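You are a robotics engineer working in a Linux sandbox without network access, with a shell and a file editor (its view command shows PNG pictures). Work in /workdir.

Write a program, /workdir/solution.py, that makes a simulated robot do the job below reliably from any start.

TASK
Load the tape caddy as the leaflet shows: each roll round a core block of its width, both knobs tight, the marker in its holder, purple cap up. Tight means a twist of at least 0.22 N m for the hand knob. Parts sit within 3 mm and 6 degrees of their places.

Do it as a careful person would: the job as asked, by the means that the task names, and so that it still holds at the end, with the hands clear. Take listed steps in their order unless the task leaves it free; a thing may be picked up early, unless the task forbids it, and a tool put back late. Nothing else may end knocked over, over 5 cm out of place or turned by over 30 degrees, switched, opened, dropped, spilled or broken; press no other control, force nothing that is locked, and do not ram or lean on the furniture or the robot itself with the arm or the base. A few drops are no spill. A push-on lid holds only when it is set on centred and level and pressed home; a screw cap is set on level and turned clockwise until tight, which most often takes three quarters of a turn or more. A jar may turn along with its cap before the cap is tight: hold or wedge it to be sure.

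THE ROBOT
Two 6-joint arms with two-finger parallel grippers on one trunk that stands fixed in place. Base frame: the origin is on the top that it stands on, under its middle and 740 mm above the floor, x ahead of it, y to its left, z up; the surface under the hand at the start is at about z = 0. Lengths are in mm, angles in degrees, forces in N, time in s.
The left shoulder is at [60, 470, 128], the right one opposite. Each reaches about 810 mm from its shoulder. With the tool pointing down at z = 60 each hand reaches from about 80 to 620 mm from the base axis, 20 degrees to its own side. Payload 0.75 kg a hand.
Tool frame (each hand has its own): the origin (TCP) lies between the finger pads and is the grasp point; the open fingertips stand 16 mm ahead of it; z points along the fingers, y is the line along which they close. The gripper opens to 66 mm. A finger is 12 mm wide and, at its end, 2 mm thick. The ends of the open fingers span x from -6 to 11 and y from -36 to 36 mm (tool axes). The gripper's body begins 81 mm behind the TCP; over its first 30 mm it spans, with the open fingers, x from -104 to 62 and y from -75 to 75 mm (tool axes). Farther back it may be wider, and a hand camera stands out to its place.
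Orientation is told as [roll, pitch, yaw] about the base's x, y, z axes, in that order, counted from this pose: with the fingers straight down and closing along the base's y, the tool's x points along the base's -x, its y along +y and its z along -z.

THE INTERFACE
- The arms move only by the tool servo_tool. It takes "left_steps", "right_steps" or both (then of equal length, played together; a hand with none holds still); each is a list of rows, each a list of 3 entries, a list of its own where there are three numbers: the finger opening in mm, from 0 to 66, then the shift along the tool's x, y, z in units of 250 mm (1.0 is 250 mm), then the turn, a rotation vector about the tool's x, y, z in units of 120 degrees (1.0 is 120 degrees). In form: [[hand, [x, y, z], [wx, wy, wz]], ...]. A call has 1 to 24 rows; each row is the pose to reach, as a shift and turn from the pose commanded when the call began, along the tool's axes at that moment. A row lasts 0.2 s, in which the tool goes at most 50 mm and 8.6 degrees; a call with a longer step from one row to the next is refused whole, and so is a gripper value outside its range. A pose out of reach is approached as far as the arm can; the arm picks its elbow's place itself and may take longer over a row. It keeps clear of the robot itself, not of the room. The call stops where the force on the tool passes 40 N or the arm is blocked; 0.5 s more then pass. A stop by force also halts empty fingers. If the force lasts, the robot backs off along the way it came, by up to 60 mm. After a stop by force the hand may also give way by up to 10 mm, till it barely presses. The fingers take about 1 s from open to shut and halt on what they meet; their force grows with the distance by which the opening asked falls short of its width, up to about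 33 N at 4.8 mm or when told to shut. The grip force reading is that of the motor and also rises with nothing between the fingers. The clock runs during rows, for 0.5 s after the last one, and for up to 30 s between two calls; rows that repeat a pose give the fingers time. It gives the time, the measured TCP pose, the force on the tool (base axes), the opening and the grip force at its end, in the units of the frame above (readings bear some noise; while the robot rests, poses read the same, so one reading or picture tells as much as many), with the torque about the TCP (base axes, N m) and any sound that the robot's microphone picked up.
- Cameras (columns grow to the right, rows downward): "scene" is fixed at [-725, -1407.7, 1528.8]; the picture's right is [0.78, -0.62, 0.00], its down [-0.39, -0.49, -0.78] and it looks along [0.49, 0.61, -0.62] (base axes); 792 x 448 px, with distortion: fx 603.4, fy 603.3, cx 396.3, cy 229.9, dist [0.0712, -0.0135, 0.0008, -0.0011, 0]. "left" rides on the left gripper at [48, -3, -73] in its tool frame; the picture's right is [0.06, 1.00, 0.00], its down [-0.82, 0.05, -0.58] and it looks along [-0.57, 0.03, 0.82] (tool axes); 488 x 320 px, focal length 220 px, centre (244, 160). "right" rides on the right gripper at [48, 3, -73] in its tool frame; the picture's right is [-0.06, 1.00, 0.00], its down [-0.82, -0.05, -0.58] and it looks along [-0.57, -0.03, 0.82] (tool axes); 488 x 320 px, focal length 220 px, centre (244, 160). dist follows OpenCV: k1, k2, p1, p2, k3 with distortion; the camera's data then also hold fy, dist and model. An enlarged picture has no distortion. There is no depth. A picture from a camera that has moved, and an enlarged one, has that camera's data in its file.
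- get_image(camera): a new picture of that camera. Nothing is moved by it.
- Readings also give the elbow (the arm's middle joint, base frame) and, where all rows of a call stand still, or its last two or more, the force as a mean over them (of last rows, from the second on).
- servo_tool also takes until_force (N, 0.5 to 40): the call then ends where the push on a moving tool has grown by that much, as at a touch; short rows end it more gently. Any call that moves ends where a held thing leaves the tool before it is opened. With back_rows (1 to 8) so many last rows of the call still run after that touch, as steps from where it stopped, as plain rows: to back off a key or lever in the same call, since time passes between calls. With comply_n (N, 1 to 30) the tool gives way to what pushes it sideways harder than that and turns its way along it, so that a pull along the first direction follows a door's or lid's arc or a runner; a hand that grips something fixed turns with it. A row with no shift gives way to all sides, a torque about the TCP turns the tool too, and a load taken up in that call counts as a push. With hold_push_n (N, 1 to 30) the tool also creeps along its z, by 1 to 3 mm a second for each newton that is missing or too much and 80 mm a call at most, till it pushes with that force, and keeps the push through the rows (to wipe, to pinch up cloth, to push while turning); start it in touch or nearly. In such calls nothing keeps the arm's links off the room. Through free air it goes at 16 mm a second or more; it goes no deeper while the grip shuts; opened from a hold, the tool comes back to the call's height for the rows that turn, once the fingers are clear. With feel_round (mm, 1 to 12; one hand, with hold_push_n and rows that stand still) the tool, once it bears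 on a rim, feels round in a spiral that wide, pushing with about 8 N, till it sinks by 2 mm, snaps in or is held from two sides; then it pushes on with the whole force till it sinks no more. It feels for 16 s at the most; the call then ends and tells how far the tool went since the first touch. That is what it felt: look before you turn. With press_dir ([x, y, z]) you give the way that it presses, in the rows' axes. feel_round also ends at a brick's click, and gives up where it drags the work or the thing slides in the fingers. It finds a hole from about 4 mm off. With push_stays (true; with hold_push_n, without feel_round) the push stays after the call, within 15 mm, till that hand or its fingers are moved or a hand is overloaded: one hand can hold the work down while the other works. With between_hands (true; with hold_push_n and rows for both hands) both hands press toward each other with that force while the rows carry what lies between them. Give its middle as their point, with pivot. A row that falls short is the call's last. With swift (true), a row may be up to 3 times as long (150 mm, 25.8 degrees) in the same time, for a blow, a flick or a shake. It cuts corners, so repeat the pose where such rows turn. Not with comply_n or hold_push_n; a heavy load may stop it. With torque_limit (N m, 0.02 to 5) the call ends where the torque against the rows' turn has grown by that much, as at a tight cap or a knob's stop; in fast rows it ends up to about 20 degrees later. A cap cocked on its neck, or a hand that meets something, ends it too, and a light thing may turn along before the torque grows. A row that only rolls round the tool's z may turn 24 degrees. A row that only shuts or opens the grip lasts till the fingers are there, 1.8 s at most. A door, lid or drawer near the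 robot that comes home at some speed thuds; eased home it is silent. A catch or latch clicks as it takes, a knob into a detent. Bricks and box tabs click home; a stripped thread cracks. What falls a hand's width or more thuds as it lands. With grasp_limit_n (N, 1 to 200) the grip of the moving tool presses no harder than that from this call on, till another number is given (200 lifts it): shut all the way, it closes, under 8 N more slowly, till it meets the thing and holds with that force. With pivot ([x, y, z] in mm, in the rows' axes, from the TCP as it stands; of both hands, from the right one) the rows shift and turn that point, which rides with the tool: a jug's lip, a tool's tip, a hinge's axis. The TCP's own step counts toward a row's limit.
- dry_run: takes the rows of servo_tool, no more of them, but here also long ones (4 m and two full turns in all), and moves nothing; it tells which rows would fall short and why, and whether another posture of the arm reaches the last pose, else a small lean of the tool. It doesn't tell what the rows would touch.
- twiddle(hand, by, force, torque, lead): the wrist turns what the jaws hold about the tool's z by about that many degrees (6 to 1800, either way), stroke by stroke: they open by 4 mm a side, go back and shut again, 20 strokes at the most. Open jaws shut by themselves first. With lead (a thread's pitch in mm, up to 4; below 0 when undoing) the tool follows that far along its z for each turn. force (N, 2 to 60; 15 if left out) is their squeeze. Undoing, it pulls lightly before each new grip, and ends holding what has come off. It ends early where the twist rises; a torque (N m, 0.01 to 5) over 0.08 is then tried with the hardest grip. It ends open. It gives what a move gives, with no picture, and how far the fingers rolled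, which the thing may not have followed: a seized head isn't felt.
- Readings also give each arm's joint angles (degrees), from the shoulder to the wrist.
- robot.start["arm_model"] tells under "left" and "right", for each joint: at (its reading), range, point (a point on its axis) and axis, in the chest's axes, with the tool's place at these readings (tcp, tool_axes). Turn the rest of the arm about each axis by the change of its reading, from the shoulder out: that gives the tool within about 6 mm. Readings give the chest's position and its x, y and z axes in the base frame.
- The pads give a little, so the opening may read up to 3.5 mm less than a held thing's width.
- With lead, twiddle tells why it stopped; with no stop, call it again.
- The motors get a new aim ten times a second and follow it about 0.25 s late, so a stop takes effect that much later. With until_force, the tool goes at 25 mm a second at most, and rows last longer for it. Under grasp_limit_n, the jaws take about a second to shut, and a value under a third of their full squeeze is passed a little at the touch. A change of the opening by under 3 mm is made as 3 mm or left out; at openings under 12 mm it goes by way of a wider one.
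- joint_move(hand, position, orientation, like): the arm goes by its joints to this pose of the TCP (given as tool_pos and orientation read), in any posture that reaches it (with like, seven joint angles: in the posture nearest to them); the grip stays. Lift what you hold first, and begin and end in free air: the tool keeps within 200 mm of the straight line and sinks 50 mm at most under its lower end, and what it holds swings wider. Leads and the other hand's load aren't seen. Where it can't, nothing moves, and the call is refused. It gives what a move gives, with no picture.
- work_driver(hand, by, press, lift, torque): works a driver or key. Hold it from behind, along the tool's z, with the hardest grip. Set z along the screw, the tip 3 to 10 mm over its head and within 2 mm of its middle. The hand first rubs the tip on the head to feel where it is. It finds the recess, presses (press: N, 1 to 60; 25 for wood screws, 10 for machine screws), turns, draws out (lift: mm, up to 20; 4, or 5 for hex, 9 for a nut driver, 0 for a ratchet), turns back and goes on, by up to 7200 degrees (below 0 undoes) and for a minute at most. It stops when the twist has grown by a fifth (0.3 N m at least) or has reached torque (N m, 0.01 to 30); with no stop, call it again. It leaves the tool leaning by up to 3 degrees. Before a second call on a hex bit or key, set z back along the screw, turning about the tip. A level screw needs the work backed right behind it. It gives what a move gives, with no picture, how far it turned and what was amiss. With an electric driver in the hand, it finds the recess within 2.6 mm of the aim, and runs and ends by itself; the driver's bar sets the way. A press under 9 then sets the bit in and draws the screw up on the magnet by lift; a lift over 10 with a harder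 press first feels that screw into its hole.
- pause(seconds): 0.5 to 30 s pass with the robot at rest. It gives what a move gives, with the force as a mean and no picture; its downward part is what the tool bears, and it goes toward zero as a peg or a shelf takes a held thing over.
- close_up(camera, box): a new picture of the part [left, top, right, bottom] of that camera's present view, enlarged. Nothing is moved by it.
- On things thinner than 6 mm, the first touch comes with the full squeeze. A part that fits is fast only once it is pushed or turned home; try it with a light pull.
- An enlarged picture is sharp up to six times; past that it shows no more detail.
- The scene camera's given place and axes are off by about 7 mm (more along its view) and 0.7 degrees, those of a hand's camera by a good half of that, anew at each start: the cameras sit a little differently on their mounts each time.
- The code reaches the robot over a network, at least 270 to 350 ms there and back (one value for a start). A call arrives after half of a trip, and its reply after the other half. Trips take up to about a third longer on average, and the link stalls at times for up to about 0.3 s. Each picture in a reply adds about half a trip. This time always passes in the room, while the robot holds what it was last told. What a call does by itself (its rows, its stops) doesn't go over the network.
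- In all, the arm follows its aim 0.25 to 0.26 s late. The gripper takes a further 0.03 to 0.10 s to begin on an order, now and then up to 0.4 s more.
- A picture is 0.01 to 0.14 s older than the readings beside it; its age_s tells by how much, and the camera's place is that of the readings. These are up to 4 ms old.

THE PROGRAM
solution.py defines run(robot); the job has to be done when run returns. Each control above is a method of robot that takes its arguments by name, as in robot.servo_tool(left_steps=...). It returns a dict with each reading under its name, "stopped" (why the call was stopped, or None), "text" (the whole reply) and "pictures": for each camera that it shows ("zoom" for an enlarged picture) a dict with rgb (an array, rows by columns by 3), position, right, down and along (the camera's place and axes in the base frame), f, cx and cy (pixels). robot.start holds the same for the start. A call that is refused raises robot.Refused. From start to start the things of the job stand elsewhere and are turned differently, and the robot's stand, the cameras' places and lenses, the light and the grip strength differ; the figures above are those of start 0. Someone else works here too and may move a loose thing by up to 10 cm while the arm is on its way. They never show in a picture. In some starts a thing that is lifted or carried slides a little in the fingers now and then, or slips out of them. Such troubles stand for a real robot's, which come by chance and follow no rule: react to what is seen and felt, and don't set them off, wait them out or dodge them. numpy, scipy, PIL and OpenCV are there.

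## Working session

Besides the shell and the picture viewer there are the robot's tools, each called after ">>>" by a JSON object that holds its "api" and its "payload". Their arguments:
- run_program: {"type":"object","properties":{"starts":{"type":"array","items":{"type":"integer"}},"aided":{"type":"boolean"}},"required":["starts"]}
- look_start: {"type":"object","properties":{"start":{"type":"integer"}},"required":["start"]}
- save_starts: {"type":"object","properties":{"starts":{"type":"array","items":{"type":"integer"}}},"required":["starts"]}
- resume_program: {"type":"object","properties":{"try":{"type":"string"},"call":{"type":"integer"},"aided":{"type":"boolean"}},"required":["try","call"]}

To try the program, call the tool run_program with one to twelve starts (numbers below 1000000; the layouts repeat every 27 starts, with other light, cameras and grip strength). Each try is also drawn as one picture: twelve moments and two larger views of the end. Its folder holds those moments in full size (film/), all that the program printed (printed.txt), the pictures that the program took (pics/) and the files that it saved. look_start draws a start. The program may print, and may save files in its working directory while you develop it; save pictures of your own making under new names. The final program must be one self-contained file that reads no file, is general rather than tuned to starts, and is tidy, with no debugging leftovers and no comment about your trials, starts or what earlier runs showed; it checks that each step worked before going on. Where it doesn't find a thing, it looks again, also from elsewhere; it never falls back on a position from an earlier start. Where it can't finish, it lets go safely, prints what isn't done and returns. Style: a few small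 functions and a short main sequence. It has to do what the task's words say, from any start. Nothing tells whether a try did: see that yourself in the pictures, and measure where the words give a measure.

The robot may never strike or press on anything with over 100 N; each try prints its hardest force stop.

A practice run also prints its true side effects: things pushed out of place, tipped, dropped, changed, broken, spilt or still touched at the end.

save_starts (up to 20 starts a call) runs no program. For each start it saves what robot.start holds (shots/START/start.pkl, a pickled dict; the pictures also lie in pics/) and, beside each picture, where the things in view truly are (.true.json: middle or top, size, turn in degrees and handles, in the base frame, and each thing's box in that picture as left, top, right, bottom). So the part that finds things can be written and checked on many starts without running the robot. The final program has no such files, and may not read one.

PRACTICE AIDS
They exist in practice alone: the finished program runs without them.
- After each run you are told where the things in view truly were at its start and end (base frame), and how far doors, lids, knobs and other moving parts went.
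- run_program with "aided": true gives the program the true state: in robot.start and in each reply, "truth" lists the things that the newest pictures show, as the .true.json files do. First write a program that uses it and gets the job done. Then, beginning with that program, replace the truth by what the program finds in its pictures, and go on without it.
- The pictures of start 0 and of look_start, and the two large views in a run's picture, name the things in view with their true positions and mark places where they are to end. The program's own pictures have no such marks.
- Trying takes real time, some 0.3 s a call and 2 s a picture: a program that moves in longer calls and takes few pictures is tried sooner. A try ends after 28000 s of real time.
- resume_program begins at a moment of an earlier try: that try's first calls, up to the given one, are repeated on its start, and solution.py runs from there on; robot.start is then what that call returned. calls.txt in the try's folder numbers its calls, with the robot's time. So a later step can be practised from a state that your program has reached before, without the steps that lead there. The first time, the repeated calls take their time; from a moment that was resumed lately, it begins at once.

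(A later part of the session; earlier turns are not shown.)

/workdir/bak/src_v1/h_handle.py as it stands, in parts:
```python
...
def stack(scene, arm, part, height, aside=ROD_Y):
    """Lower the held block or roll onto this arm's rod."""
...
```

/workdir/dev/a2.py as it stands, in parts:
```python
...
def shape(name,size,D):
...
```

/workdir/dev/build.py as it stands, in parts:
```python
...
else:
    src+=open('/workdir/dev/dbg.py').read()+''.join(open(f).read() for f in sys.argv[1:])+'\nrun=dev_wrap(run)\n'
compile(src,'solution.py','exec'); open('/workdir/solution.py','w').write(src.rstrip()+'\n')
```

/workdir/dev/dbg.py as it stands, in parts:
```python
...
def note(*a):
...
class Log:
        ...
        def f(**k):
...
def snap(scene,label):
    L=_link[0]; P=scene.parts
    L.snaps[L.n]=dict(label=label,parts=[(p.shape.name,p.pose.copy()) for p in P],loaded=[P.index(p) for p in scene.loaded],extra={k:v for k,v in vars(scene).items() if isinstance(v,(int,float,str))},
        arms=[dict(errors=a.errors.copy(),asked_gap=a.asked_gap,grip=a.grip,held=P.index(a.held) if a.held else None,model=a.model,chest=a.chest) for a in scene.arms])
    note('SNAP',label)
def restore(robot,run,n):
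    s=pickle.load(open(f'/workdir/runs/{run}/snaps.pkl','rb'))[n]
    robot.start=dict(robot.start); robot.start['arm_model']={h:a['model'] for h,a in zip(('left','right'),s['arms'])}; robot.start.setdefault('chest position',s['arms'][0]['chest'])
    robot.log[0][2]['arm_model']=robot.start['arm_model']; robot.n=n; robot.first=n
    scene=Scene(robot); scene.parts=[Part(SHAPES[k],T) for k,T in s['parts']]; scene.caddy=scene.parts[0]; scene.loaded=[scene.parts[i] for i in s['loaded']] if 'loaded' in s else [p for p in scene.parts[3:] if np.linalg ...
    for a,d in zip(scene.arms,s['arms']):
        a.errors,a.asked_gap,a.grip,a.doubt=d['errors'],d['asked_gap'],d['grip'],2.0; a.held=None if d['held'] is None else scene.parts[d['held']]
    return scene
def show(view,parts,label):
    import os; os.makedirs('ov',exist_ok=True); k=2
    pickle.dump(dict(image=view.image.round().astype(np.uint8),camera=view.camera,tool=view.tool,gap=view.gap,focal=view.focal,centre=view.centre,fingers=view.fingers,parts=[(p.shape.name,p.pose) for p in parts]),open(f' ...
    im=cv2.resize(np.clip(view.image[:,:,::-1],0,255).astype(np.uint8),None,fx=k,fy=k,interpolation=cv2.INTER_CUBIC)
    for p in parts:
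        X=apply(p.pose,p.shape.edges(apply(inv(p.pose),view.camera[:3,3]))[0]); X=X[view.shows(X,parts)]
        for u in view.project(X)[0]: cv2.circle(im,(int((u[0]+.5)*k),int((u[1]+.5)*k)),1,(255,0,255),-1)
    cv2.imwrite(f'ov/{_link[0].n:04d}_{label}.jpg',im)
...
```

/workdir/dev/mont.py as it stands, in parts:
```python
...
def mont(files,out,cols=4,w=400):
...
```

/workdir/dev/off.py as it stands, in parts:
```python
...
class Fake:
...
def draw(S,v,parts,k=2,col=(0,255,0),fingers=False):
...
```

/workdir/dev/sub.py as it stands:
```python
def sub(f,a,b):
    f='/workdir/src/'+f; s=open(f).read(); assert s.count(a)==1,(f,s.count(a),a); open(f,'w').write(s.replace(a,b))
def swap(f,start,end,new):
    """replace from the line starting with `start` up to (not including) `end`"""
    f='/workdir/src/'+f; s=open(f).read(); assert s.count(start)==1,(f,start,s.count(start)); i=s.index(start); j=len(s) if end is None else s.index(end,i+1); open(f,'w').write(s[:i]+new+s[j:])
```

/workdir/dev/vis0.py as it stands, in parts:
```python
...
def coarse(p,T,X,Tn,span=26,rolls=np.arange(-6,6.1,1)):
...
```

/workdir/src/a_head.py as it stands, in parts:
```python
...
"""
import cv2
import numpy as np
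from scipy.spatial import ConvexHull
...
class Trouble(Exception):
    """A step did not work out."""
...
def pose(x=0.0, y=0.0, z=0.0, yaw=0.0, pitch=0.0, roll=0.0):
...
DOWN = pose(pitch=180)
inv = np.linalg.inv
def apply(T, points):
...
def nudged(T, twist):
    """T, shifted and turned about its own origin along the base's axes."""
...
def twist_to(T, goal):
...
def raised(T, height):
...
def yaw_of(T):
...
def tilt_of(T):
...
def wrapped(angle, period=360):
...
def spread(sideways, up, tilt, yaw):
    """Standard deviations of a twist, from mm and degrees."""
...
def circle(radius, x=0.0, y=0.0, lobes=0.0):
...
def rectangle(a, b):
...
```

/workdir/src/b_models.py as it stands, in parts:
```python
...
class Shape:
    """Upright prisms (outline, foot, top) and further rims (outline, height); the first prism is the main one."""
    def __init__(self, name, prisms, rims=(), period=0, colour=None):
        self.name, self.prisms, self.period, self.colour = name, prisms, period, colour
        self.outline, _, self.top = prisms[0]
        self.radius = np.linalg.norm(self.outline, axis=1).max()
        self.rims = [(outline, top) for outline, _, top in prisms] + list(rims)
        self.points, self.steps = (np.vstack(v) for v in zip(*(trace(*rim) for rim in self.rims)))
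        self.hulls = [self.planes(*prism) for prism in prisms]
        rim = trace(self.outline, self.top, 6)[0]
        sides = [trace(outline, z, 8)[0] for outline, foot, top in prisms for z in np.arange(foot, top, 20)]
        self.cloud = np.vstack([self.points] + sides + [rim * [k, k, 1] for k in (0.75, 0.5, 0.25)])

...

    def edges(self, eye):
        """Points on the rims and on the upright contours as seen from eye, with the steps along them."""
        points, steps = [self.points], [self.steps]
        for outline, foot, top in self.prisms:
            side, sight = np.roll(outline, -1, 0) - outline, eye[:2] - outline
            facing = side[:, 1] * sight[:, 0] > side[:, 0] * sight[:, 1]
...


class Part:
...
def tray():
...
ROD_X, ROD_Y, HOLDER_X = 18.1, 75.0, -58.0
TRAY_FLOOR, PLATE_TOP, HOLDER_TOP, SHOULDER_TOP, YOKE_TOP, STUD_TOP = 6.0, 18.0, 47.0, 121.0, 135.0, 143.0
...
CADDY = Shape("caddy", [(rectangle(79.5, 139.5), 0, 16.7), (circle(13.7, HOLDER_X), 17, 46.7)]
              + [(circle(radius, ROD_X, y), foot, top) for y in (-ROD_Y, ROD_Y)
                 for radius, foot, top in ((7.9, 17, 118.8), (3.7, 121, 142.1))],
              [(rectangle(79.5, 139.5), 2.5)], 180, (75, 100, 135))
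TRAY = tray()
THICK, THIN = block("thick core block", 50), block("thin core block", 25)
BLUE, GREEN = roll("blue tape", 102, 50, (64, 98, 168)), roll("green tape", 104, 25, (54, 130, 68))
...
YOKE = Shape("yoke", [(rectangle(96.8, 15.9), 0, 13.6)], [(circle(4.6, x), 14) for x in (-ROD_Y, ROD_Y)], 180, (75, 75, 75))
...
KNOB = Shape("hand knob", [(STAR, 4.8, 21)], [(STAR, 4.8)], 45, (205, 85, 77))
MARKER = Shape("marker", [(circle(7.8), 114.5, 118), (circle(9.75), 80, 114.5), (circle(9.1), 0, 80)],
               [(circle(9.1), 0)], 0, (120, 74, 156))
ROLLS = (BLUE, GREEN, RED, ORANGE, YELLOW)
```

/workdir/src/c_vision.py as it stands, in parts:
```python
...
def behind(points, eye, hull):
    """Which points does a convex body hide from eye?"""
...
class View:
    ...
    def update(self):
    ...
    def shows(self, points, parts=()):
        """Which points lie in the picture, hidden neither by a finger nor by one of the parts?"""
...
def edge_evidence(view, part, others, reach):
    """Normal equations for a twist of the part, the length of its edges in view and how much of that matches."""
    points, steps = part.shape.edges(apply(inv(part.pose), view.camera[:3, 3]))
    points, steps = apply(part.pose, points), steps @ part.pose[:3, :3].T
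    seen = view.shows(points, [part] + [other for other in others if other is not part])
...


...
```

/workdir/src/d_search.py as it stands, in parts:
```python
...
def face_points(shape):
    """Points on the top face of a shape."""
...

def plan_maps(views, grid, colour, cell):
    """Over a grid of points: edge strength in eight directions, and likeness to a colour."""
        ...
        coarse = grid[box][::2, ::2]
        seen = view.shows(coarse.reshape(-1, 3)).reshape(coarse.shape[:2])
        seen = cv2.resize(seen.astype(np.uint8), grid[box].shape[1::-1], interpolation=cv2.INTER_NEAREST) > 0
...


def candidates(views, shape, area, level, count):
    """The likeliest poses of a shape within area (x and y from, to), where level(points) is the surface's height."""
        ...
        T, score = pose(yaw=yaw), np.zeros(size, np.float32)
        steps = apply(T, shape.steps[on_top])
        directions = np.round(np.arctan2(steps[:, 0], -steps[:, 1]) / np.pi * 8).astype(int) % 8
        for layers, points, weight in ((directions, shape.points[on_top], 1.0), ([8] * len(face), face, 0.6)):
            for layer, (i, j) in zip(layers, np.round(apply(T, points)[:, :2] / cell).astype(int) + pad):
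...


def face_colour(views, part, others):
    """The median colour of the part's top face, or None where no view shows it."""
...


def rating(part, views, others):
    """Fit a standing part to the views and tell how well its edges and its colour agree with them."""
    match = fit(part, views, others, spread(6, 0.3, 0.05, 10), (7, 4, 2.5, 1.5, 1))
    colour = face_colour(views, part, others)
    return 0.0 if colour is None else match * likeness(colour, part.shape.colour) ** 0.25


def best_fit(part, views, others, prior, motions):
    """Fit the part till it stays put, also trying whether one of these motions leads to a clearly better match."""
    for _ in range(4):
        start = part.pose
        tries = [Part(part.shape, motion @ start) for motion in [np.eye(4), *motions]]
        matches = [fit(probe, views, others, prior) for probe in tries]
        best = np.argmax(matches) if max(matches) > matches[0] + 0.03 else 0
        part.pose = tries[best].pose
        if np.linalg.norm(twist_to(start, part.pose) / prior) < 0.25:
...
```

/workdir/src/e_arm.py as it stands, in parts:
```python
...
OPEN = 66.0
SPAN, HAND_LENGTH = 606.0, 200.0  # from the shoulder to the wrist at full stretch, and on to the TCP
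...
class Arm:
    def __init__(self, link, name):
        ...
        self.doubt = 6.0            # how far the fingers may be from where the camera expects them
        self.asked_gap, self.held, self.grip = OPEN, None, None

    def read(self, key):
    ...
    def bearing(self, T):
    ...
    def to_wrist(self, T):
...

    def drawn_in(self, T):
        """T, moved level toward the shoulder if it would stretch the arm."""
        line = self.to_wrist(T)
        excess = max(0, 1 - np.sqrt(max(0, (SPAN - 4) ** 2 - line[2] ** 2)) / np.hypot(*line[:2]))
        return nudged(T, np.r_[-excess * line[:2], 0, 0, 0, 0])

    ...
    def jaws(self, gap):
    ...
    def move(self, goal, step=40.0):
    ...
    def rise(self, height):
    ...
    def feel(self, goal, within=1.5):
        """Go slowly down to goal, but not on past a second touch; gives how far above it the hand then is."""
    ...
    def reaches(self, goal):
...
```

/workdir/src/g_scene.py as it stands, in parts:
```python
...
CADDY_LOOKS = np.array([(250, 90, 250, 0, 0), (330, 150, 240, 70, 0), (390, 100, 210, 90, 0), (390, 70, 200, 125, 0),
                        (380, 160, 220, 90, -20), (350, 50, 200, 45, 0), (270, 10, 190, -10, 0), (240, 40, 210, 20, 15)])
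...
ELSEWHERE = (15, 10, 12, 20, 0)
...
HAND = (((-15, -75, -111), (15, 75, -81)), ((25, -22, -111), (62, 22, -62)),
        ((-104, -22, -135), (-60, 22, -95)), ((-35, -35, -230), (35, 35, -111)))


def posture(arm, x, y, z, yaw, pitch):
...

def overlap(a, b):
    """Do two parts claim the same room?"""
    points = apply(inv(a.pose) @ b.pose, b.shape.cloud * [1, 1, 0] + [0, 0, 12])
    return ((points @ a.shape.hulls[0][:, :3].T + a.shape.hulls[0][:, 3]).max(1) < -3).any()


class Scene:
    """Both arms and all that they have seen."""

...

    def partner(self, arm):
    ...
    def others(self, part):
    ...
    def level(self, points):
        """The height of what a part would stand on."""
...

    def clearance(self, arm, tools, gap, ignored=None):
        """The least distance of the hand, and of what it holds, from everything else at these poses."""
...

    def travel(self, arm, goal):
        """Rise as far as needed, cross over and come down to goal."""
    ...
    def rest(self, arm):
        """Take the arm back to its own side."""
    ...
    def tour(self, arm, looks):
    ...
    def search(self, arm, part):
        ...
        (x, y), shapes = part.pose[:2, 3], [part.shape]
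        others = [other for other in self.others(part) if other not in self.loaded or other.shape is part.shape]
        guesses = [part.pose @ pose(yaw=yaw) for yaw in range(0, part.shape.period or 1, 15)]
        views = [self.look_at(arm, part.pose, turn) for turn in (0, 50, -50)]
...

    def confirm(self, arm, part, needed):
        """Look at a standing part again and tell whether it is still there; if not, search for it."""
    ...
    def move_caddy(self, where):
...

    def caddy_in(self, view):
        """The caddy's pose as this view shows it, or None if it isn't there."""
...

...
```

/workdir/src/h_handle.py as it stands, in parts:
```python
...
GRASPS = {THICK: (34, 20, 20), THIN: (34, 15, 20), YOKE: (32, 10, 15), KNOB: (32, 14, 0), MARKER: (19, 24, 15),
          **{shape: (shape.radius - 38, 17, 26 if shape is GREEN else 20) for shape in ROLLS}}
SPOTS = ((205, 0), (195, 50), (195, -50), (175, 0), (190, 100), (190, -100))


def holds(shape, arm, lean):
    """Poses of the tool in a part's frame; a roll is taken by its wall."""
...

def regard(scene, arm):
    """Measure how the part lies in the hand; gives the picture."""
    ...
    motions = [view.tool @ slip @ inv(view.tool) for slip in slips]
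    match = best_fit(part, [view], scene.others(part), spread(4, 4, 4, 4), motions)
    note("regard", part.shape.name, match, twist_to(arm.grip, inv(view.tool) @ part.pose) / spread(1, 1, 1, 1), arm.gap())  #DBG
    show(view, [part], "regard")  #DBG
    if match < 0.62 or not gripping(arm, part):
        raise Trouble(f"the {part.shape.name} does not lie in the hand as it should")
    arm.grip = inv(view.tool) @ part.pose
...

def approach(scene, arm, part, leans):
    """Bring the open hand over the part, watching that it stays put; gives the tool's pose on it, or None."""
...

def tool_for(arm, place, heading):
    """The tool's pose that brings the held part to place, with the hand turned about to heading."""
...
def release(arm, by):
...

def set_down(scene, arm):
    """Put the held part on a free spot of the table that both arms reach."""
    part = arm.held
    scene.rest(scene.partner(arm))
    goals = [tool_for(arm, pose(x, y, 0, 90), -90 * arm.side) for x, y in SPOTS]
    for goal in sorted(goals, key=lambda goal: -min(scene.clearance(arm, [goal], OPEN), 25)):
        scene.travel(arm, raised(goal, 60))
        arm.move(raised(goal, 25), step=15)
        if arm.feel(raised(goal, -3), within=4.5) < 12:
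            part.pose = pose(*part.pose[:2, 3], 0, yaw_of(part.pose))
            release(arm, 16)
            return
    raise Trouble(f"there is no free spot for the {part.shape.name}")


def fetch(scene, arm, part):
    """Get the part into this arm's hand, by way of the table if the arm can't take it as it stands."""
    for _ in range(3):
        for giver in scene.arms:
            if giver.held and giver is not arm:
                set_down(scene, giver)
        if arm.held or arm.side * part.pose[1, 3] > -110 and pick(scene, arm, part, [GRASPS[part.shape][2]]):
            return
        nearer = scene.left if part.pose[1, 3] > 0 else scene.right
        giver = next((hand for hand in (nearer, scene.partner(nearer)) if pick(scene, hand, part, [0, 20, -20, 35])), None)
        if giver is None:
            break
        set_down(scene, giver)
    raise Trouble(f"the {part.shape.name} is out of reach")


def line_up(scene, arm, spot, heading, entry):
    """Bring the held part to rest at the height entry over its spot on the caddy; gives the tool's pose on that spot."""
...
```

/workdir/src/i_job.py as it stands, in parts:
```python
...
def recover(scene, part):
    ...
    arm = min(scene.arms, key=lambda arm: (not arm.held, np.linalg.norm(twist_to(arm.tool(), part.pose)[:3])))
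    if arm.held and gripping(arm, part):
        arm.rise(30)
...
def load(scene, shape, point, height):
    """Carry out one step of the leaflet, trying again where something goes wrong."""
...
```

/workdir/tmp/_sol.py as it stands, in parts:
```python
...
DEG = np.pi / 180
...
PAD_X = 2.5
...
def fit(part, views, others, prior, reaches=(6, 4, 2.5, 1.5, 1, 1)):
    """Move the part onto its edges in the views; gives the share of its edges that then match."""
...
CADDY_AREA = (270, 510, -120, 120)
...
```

View /workdir/tmp/m.png

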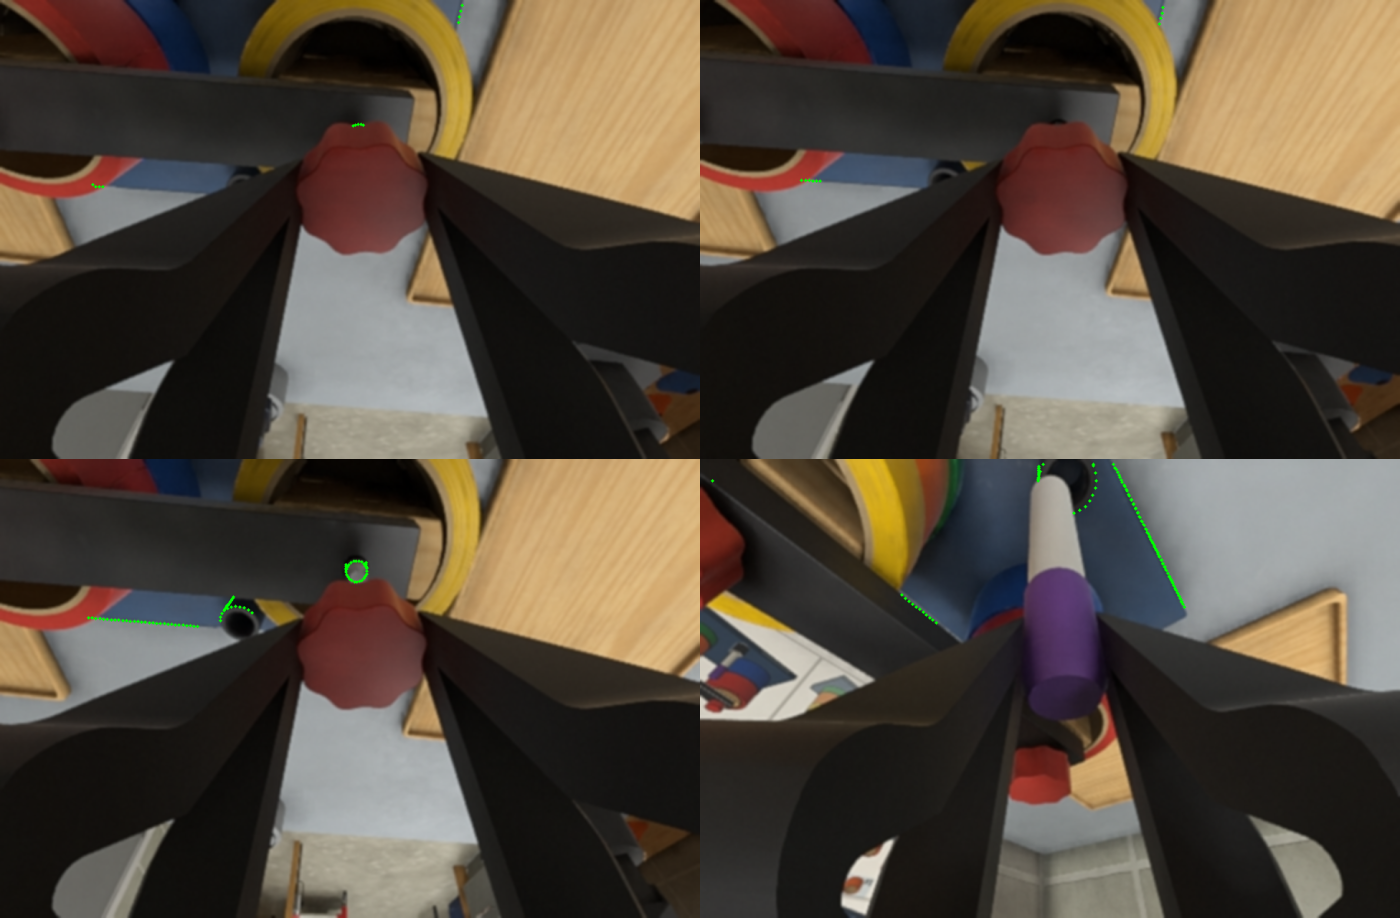

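```bash
cd /workdir/dev; python3 - <<'E'
from sub import *
swap('d_search.py','def best_fit(',None,'''def best_fit(part, views, others, prior, motions):
    """Fit the part from where it is, or from where one of the motions takes it if that matches clearly better."""
    tries = [Part(part.shape, motion @ part.pose) for motion in [np.eye(4), *motions]]
    matches = [fit(probe, views, others, prior) for probe in tries]
    best = np.argmax(matches) if max(matches) > matches[0] + 0.03 else 0
    part.pose = tries[best].pose
    return matches[best]
''')
sub('d_search.py','''    """Fit a standing part to the views and tell how well its edges and its colour agree with them."""
    match = fit(part, views, others, spread(6, 0.3, 0.05, 10), (7, 4, 2.5, 1.5, 1))
''','''    """Fit a resting part to the views and tell how well its edges and its colour agree with them."""
    prior = spread(6, 0.3, 0.05, 10) if tilt_of(part.pose) < 0.5 else spread(6, 6, 8, 8)
    match = fit(part, views, others, prior, (7, 4, 2.5, 1.5, 1))
''')
sub('b_models.py','''TRAY = tray()
''','''YOKED_CADDY = Shape("caddy", CADDY.prisms + [(rectangle(15.9, 96.8) + (ROD_X, 0), SHOULDER_TOP, YOKE_TOP - 0.4)],
                    CADDY.rims[-1:], 180)
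TRAY = tray()
''')
swap('g_scene.py','    def caddy_in(',None,'''    def fit_caddy(self, views, prior, motions):
        """Fit the caddy, with its yoke once that is on; gives its pose as seen and how well that matches."""
        yoke = [part for part in self.loaded if part.shape is YOKE]
        probe = Part(YOKED_CADDY if yoke else CADDY, self.caddy.pose)
        match = best_fit(probe, views, [part for part in self.others(self.caddy) if part not in yoke], prior, motions)
        show(views[0], [probe] + [part for part in self.others(self.caddy) if part not in yoke], "caddy", 1)  #DBG
        return probe.pose, match

    def caddy_in(self, view):
        """The caddy's pose as this view shows it, or None if it isn't there."""
        for radius in (5, 2.5):
            shifts = [pose(*shift) for shift in circle(radius)[::8]]
            seen, match = self.fit_caddy([view], spread(2, 1, 0.3, 1), shifts)
            note("caddy_in", match, twist_to(self.caddy.pose, seen) / spread(1, 1, 1, 1))  #DBG
            if match < 0.62:
                return None
            self.move_caddy(seen)
        return seen

    def search_caddy(self, arm):
        """Find the caddy anew with an empty hand."""
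        views, fits = self.tour(arm, CADDY_LOOKS[[0, 1, 5, 6]] + ELSEWHERE), []
        for start in [self.caddy.pose, *candidates(views, CADDY, CADDY_AREA, lambda grid: 0, 3)]:
            self.move_caddy(start)
            fits.append(self.fit_caddy(views, spread(8, 0.1, 0.02, 5), [pose(*shift) for shift in circle(8)[::8]]))
        note("search_caddy", np.array([f[1] for f in fits]))  #DBG
        self.move_caddy(max(fits, key=lambda entry: entry[1])[0])
''')
swap('g_scene.py','def overlap(','class Scene','''def overlap(a, b):
    """Does the core of part b lie within part a?"""
    core, hull = apply(inv(a.pose) @ b.pose, face_points(b.shape) * [1, 1, 0.5]), a.shape.hulls[0]
    solid = np.linalg.norm(core[:, :2], axis=1) > 40 if a.shape in ROLLS else True
    return (solid & ((core @ hull[:, :3].T + hull[:, 3]).max(1) < -3)).any()


''')
sub('g_scene.py','''        others = [other for other in self.others(part) if other not in self.loaded or other.shape is part.shape]
''','''        others = self.others(part)
''')
sub('g_scene.py','''        ((-104, -22, -135), (-60, 22, -95)), ((-35, -35, -230), (35, 35, -111)))
''','''        ((-104, -22, -135), (-60, 22, -95)), ((-35, -35, -230), (35, 35, -111)))
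HAND_CORNERS = np.array([corner for box in HAND for corner in product(*zip(*box))])
''')
sub('a_head.py','import cv2\n','from itertools import product\n\nimport cv2\n')
sub('g_scene.py','''    def clearance(''','''    def lowest(self, points):
        """How far the lowest of the points is over the table, a tray's floor or the caddy's plate."""
        return (points[:, 2] - self.level(points)).min()

    def clearance(''')
sub('e_arm.py','''        self.asked_gap, self.held, self.grip = OPEN, None, None
''','''        self.asked_gap = OPEN
        self.held, self.grip = None, None  # the part in the hand and its pose in the tool frame
        self.passing = False               # it is held only to be put down again
''')
swap('h_handle.py','def holds(','def regard(','''def spins(shape):
    return [pose(yaw=yaw) for yaw in np.arange(22.5 if shape is KNOB else 0, 360, shape.period or 15)]


def holds(shape, arm, passing):
    """Poses of the tool in a part's frame: those for loading it, or any at all. A roll is taken by its wall."""
    width, bite, lean = GRASPS[shape]
    along = {YOKE: -38, KNOB: 0}.get(shape, PAD_X)
    aside = -arm.side * (shape.radius - width / 2) if shape in ROLLS else 0
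    pads, leans = [pose(along, aside, shape.top - bite / 2)], [lean]
    if passing:
        leans = range(-170, 190, 10) if shape is KNOB else range(-60, 70, 10)
        pads += [pose(along, (width - bite) / 2, shape.top / 2, roll=-90)] if shape.period == 180 else []
    return [spin @ pad @ pose(pitch=-lean) @ DOWN @ pose(z=bite / 2 - 16) for spin, pad, lean in product(spins(shape), pads, leans)]


def width_in(shape, hold):
    return shape.top if abs(hold[2, 1]) > 0.7 else GRASPS[shape][0]


def resting(shape, hold):
    """The first of the RESTS that leaves the hand clear of the table: its number and the tool's pose for it."""
    for number, turn in enumerate(RESTS):
        lying = max((turn @ spin for spin in spins(shape)), key=lambda T: -(T @ hold)[2, 2])
        tool = raised(lying, -apply(lying, shape.cloud)[:, 2].min() if number else 0) @ hold
        if apply(tool, HAND_CORNERS)[:, 2].min() > 8:
            break
    return number, tool


def weighed(scene, arm, part, hold, passing):
    """What speaks against a hold, and the hold drawn back till the fingertips clear the table."""
    tool, gap = part.pose @ hold, width_in(part.shape, hold) + 20
    if tool[2, 2] > -0.45 or np.linalg.norm(arm.to_wrist(tool)) > SPAN - 10:
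        return np.inf, hold
    tips = apply(tool, [(PAD_X + x, y, 16) for x, y in rectangle(6, gap / 2)])
    back = max(0, 1.5 - scene.lowest(tips)) / -tool[2, 2]
    hold, tool = hold @ pose(z=-back), tool @ pose(z=-back)
    way = (tool, tool @ pose(z=-85), raised(tool, 100 if passing else 190))
    if back > 7 or scene.lowest(apply(tool, HAND_CORNERS)) < 8 or not all(map(arm.at_ease, way)):
        return np.inf, hold
    room = scene.clearance(arm, [tool, tool @ pose(z=-30)], gap, part)
    number, put_down = resting(part.shape, hold)
    tilts = tilt_of(tool @ DOWN) ** 2 + tilt_of(put_down @ DOWN) ** 2
    twist = abs(wrapped(yaw_of(tool @ DOWN) - arm.bearing(tool)))
    return (2000 * number + tilts / 10 + twist + 10 * back - 25 * min(room, 8) if room > 1 else np.inf), hold


def best_hold(scene, arms, part, passing):
    """The arm and the hold that are best for the part as it lies, or None twice."""
    options = [(*weighed(scene, arm, part, hold, passing), arm) for arm in arms for hold in holds(part.shape, arm, passing)]
    for _, hold, arm in sorted((option for option in options if option[0] < np.inf), key=lambda option: option[0])[:20]:
        scene.rest(scene.partner(arm))
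        if arm.reaches(part.pose @ hold) and arm.reaches(arm.drawn_in(part.pose @ hold @ pose(z=-50), 12)):
            return arm, hold
    return None, None


def gripping(arm):
    return abs(arm.gap() + 1 - width_in(arm.held.shape, inv(arm.grip))) < 5


''')
sub('e_arm.py','''    def drawn_in(self, T):''','''    def drawn_in(self, T, slack=4):''')
sub('e_arm.py','(SPAN - 4) ** 2','(SPAN - slack) ** 2')
sub('h_handle.py','''SPOTS = (''','''RESTS = (pose(), pose(pitch=90), pose(roll=90), pose(pitch=180))  # each is a quarter turn from the one before
SPOTS = (''')
sub('h_handle.py','''    match = best_fit(part, [view], scene.others(part), spread(4, 4, 4, 4), motions)
''','''    for _ in range(4):
        match = best_fit(part, [view], scene.others(part), spread(4, 4, 4, 4), motions)
        if match > 0.78:
            break
''')
sub('h_handle.py','not gripping(arm, part):\n        raise Trouble(f"the {part.shape.name} does not lie','not gripping(arm):\n        raise Trouble(f"the {part.shape.name} does not lie')
swap('h_handle.py','def approach(','def tool_for(','''def approach(scene, arms, part, passing):
    """Bring an open hand over the part, watching that it stays put; gives the arm and its hold, or None twice."""
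    for needed in (0.55, 0.45, 0.4, 0.4):
        arm, hold = best_hold(scene, arms, part, passing)
        if arm is None:
            return None, None
        note("pick", arm.name, part.shape.name, (part.pose @ hold)[:3, 3], yaw_of(part.pose @ hold @ DOWN), tilt_of(part.pose @ hold @ DOWN), resting(part.shape, hold)[0])  #DBG
        arm.asked_gap = OPEN
        scene.travel(arm, part.pose @ hold @ pose(z=-85))
        if scene.confirm(arm, part, needed):
            arm.asked_gap = min(width_in(part.shape, hold) + 20, OPEN)
            arm.move(part.pose @ hold @ pose(z=-36), step=20)
            if scene.confirm(arm, part, needed):
                return arm, hold
    raise Trouble(f"the {part.shape.name} could not be made out")


def pick(scene, arms, part, passing):
    """Take the part up with one of the arms; False if none has a hold on it."""
    arm, hold = approach(scene, arms, part, passing)
    if arm is None:
        return False
    tool = part.pose @ hold
    if arm.feel(tool @ pose(z=-9), within=4) > 9 or arm.feel(tool) > 6:
        raise Trouble(f"the fingers met something on their way to the {part.shape.name}")
    arm.jaws(0)
    note("gap", arm.gap(), arm.read("grip_force"))  #DBG
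    arm.held, arm.grip, arm.passing = part, inv(arm.tool()) @ part.pose, passing
    if not gripping(arm):
        raise Trouble(f"the fingers missed the {part.shape.name}")
    arm.rise(105 if part.shape is MARKER else 45)
    regard(scene, arm)
    return True


''')
swap('h_handle.py','def set_down(','def line_up(','''def set_down(scene, arm):
    """Put the held part, as upright as the hold allows, on a free spot of the table that both arms reach."""
    part = arm.held
    scene.rest(scene.partner(arm))
    tool = resting(part.shape, inv(arm.grip))[1]
    headings = np.array([0, 50, -50, 100, -100, 150]) - 90 * arm.side - yaw_of(tool @ DOWN)
    goals = filter(arm.at_ease, (pose(x, y, 0, heading) @ tool for heading in headings for x, y in SPOTS))
    for goal in filter(arm.reaches, sorted(goals, key=lambda goal: -min(scene.clearance(arm, [goal], OPEN), 25))):
        note("set_down", arm.name, goal[:3, 3], yaw_of(goal @ DOWN), tilt_of(goal @ DOWN), tilt_of(goal @ arm.grip))  #DBG
        scene.travel(arm, raised(goal, 60))
        arm.move(raised(goal, 25), step=15)
        if arm.feel(raised(goal, -3), within=4.5) < 12:
            part.pose = nudged(goal, twist_to(goal, arm.tool()) * [1, 1, 0, 0, 0, 1]) @ arm.grip
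            release(arm, 16)
            return
    raise Trouble(f"there is no free spot for the {part.shape.name}")


def fetch(scene, arm, part):
    """Get the part into this arm's hand, by way of the table if the arm can't take it as it lies."""
    for _ in range(5):
        for hand in scene.arms:
            if hand.held and hand.passing:
                set_down(scene, hand)
        if arm.held or pick(scene, [arm], part, False):
            return
        if not pick(scene, scene.arms, part, True):
            break
    raise Trouble(f"no hold was found on the {part.shape.name}")


''')
sub('i_job.py','if arm.held and gripping(arm, part):','if arm.held and gripping(arm):')
s=open('/workdir/dev/dbg.py').read()
s=s.replace("def show(view,parts,label):","def show(view,parts,label,n=None):").replace("    for p in parts:\n        X=apply","    for p in parts[:n]:\n        X=apply")
s=s.replace("a.held=None if d['held'] is None","a.passing=d.get('passing',False); a.held=None if d['held'] is None").replace("asked_gap=a.asked_gap,","asked_gap=a.asked_gap,passing=a.passing,")
open('/workdir/dev/dbg.py','w').write(s)
E
cat > d27.py <<'E'
# offline: holds chosen for all parts in stored scenes
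import sys,pickle,time
from off import *
S=load(); SH={s.name:s for s in S.LOOSE+[S.CADDY,S.TRAY]}
def scene_of(run,label='step 0'):
    R='/workdir/runs/'+run; snaps=pickle.load(open(R+'/snaps.pkl','rb')); log=pickle.load(open(R+'/log.pkl','rb'))
    s=[v for v in snaps.values() if v['label']==label][0]
    sc=S.Scene(Fake(log[0][2])); sc.parts=[S.Part(SH[k],T) for k,T in s['parts']]; sc.caddy=sc.parts[0]; sc.rest=lambda a:None
    for a in sc.arms: a.reaches=lambda T,a=a: np.linalg.norm(a.to_wrist(T))<596
    return sc
if __name__=='__main__':
  for run in sys.argv[1:]:
    sc=scene_of(run)
    for p in sc.parts[3:]:
        out=f'{p.shape.name[:8]:8} {p.pose[:2,3].round()}'
        for arms,passing in(([sc.left],False),([sc.right],False),(sc.arms,True)):
            t=time.time(); a,h=S.best_hold(sc,arms,p,passing)
            if a: T=p.pose@h; out+=f' | {a.name[0]} hd {S.wrapped(S.yaw_of(T@S.DOWN)-a.bearing(T)):4.0f} tilt {S.tilt_of(T@S.DOWN):2.0f} c {S.weighed(sc,a,p,h,passing)[0]:4.0f} {time.time()-t:.1f}s'
            else: out+=' | -'
        print(out)
E
python3 d27.py 022_start6 022_start3
```

```text
green ta [299. 364.] | l hd  -27 tilt 26 c  -38 0.2s | - | l hd  -27 tilt  0 c -173 2.0s
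red tape [432. 359.] | l hd    6 tilt 20 c -114 0.2s | - | l hd    6 tilt  0 c -194 2.5s
orange t [467. 237.] | l hd   -5 tilt 20 c -115 0.2s | - | l hd   -5 tilt  0 c -195 2.3s
blue tap [237. 246.] | l hd   46 tilt 20 c  -74 0.2s | - | l hd    4 tilt  0 c -196 2.2s
yoke     [ 352. -318.] | - | r hd  -31 tilt 15 c  -93 0.0s | r hd  -31 tilt  0 c -169 0.2s
thin cor [ 450. -235.] | - | r hd   59 tilt 20 c    4 0.0s | r hd   59 tilt  0 c -141 0.2s
hand kno [ 151. -281.] | - | r hd    6 tilt  0 c -194 0.1s | r hd    6 tilt  0 c -194 0.8s
thick co [ 518. -235.] | - | r hd   63 tilt 20 c  -57 0.0s | r hd   63 tilt  0 c -137 0.2s
thick co [ 367. -479.] | - | r hd   13 tilt 20 c -107 0.0s | r hd   13 tilt  0 c -187 0.2s
yellow t [352. 241.] | l hd   86 tilt 20 c  -34 0.2s | - | l hd    2 tilt  0 c -198 2.1s
thin cor [ 382. -235.] | - | r hd   54 tilt 20 c  -66 0.0s | r hd   54 tilt  0 c -146 0.2s
thick co [ 269. -239.] | - | r hd  -53 tilt 20 c  -67 0.0s | r hd  -52 tilt  0 c -148 0.2s
hand kno [ 290. -379.] | - | r hd    5 tilt  0 c -195 0.1s | r hd    5 tilt  0 c -195 0.8s
marker   [ 512. -380.] | - | r hd    4 tilt 15 c -151 0.2s | r hd    4 tilt  0 c -196 2.6s
thick co [ 155. -252.] | - | r hd   17 tilt 20 c -103 0.0s | r hd   17 tilt  0 c -183 0.2s
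thin cor [ 372. -236.] | - | r hd   53 tilt 20 c  -10 0.0s | r hd   52 tilt  0 c -148 0.2s
thick co [ 508. -238.] | - | r hd   62 tilt 20 c  -58 0.0s | r hd   62 tilt  0 c -138 0.2s
thick co [ 304. -236.] | - | r hd   46 tilt 20 c  -74 0.0s | r hd   45 tilt  0 c -155 0.2s
thin cor [ 440. -237.] | - | r hd   58 tilt 20 c   -3 0.0s | r hd   58 tilt  0 c -142 0.2s
hand kno [ 151. -348.] | - | r hd  -15 tilt  0 c -185 0.1s | r hd  -15 tilt  0 c -185 0.8s
yoke     [ 319. -327.] | - | r hd  -24 tilt 15 c -131 0.0s | r hd  -24 tilt  0 c -176 0.2s
hand kno [ 380. -403.] | - | r hd   85 tilt  0 c -115 0.1s | r hd   85 tilt  0 c -115 0.7s
green ta [310. 353.] | l hd  -42 tilt 26 c  -23 0.2s | - | l hd  -25 tilt  0 c -170 2.0s
red tape [443. 350.] | l hd   -6 tilt 20 c -114 0.2s | - | l hd   -6 tilt  0 c -194 2.5s
orange t [480. 229.] | l hd   -2 tilt 20 c -118 0.2s | - | l hd   -2 tilt  0 c -198 2.1s
blue tap [250. 235.] | l hd   27 tilt 20 c  -93 0.2s | - | l hd   -2 tilt  0 c -198 2.5s
yellow t [366. 232.] | l hd   82 tilt 20 c  -13 0.2s | - | l hd   -2 tilt  0 c -195 2.1s
marker   [ 501. -384.] | - | r hd    4 tilt 15 c -151 0.2s | r hd    4 tilt  0 c -196 2.7s
```

```bash
cd /workdir/dev; python3 - <<'E'
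from sub import *
sub('b_models.py','''    def edges(self, eye):
        """Points on the rims and on the upright contours as seen from eye, with the steps along them."""
        points, steps = [self.points], [self.steps]
''','''    def edges(self, eye, tumbled=False):
        """Points on the rims and on the upright contours as seen from eye, with the steps along them."""
        points, steps = [self.points], [self.steps]
        if tumbled and self.either_way_up:
            points, steps = points + [[0, 0, self.top] - self.points], steps * 2
''')
sub('b_models.py','''        self.outline, _, self.top = prisms[0]
''','''        self.outline, foot, self.top = prisms[0]
        self.either_way_up = foot == 0 and len(prisms) == 1
''')
sub('c_vision.py','view.camera[:3, 3]))\n    points, steps = apply','view.camera[:3, 3]), tilt_of(part.pose) > 12)\n    points, steps = apply')
sub('d_search.py','def face_colour(','''def attitudes(shape):
    """The ways in which a shape may be turned, a few mm apart at its rim."""
    step = max(8.0, 7 / np.hypot(shape.radius, shape.top / 2) / DEG)
    count = int(4 * np.pi / (step * DEG) ** 2)
    return [pose(yaw=137.5 * k, pitch=np.arccos(1 - 2 * k / count) / DEG) @ pose(yaw=spin)
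            for k in range(count // 2 + 5 if shape.either_way_up else count) for spin in np.arange(0, shape.period or 1, step)]


def template(shape, T):
    """What shows of a shape at T from above: points, and for each the plan map that tells of it."""
    eye = apply(inv(T), [0, 0, 400])
    points, steps = shape.edges(eye, True)
    steps = steps @ T[:3, :3].T
    seen = np.abs(steps[:, 2]) < np.linalg.norm(steps[:, :2], axis=1)
    for hull in shape.hulls:
        seen &= ~behind(points, eye, hull + [0, 0, 0, 0.7])
    seen = np.flatnonzero(seen)[np.linspace(0, seen.sum() - 1, 45).astype(int)]
    face = face_points(shape)[::3]
    return apply(T, np.vstack([points[seen], face])), np.r_[direction_of(steps[seen]), [8] * len(face)]


def tumbled_candidates(views, shape, area, others, count):
    """The likeliest poses of a shape that may lie anyhow within area, on the table or on top of other things."""
    cell, storeys = np.array([4.0, 4.0, 8.0]), 18
    pad = int(np.hypot(shape.radius, shape.top / 2) / cell[0]) + 2
    axes = [np.arange(low - pad * cell[0], high + pad * cell[0], cell[0]) for low, high in (area[:2], area[2:])]
    grid = np.stack(np.meshgrid(*axes, np.arange(storeys + pad + 1) * cell[2], indexing="ij"), -1)
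    maps = np.stack([plan_maps(views, grid[:, :, k], shape.colour, cell[0], others) for k in range(grid.shape[2])], 1)
    grid, turns = np.moveaxis(grid[pad:-pad, pad:-pad, :storeys], 2, 0), []
    best, best_turn = np.full(grid.shape[:3], -99, np.float32), np.zeros(grid.shape[:3], int)
    for T in attitudes(shape):
        T = T @ pose(z=-shape.top / 2)
        T = raised(T, -apply(T, shape.cloud)[:, 2].min())
        points, layers = template(shape, T)
        score = np.zeros_like(best)
        for layer, (i, j, k) in zip(layers, np.maximum(np.round(points / cell).astype(int) + [pad, pad, 0], 0)):
            score += maps[layer, k:k + storeys, i:i + best.shape[1], j:j + best.shape[2]]
        best_turn[score > best] = len(turns)
        best = np.maximum(best, score)
        turns.append(T)
    found = []
    for _ in range(count):
        at = np.unravel_index(best.argmax(), best.shape)
        found.append(pose(*grid[at]) @ turns[best_turn[at]])
        note("   cand", grid[at], best[at] / len(points))  #DBG
        best[np.linalg.norm((grid - grid[at]) / cell, axis=3) < 2.1] = -99
    return found


def face_colour(''')
sub('d_search.py','''        steps = apply(T, shape.steps[on_top])
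        directions = np.round(np.arctan2(steps[:, 0], -steps[:, 1]) / np.pi * 8).astype(int) % 8
''','''        directions = direction_of(apply(T, shape.steps[on_top]))
''')
sub('d_search.py','def candidates(','''def direction_of(steps):
    """The plan map for edges that run along these steps."""
    return np.round(np.arctan2(steps[:, 0], -steps[:, 1]) / np.pi * 8).astype(int) % 8


def candidates(''')
sub('d_search.py','def plan_maps(views, grid, colour, cell):','def plan_maps(views, grid, colour, cell, others=()):')
sub('d_search.py','view.shows(coarse.reshape(-1, 3))','view.shows(coarse.reshape(-1, 3), others)')
E
cat > d28.py <<'E'
import time
from off import *
from d27 import S,SH,scene_of
run='/workdir/runs/022_start4'
log,arms,vs=views(S,run); snaps=pickle.load(open(run+'/snaps.pkl','rb')); s=snaps[291]
for a,d in zip((arms['left'],arms['right']),s['arms']): a.errors=d['errors']; a.doubt=2
V=[v for v in vs if v.i>291][:3]
for v in V: v.update()
parts=[S.Part(SH[k],T) for k,T in s['parts']]; part=parts[s['arms'][1]['held']]; others=[p for p in parts if p is not part]
x,y=part.pose[:2,3]; print(x,y); S.note=print
t=time.time(); c=S.tumbled_candidates(V,part.shape,(x-130,x+130,y-130,y+130),others,12); print(time.time()-t)
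S.note=lambda *a:None
P=[S.Part(part.shape,T) for T in c]; R=[S.rating(p,V,others) for p in P]
for p,r in zip(P,R): print(round(r,2),S.apply(p.pose,[0,0,25]),S.tilt_of(p.pose))
b=P[int(np.argmax(R))]
mont([draw(S,v,[b]) for v in V],'../tmp/m.png',2,700)
E
python3 d28.py
```

```text
506.9448291136057 -238.55857742348485
   cand [ 380.94 -236.56    0.  ] 0.5775345
   cand [ 380.94 -240.56   24.  ] 0.53015137
   cand [ 380.94 -248.56    8.  ] 0.51854604
   cand [ 380.94 -232.56   16.  ] 0.5104823
   cand [ 512.94 -364.56    8.  ] 0.5060653
   cand [ 376.94 -228.56    0.  ] 0.4973276
   cand [ 380.94 -220.56   24.  ] 0.49637833
   cand [ 380.94 -252.56   24.  ] 0.49230167
   cand [ 380.94 -220.56    0.  ] 0.48926422
   cand [ 388.94 -236.56   24.  ] 0.48881912
   cand [ 388.94 -240.56    8.  ] 0.4880933
   cand [ 420.94 -112.56   32.  ] 0.48388797
9.324122667312622
0.64 [ 376.03 -236.61   26.69] 91.86877404586514
0.54 [ 376.55 -240.04   48.08] 91.70732441426452
0.28 [ 378.22 -247.25   49.44] 85.9777628522226
0.68 [ 376.24 -232.19   34.7 ] 91.70355664037896
0.33 [ 514.41 -366.77   41.99] 90.0430462935414
0.41 [ 375.45 -229.89   28.66] 88.06440157693024
0.36 [ 377.09 -217.51   59.59] 91.91201354998323
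0.34 [ 378.08 -250.99   59.56] 87.15489516450421
0.37 [ 375.8  -222.16   19.07] 88.84187897234163
0.25 [ 387.99 -237.42   50.64] 62.60284544647881
0.23 [ 386.56 -243.73   45.35] 93.35844004014831
0.07 [ 419.25 -114.95   74.56] 81.10260893388502
```

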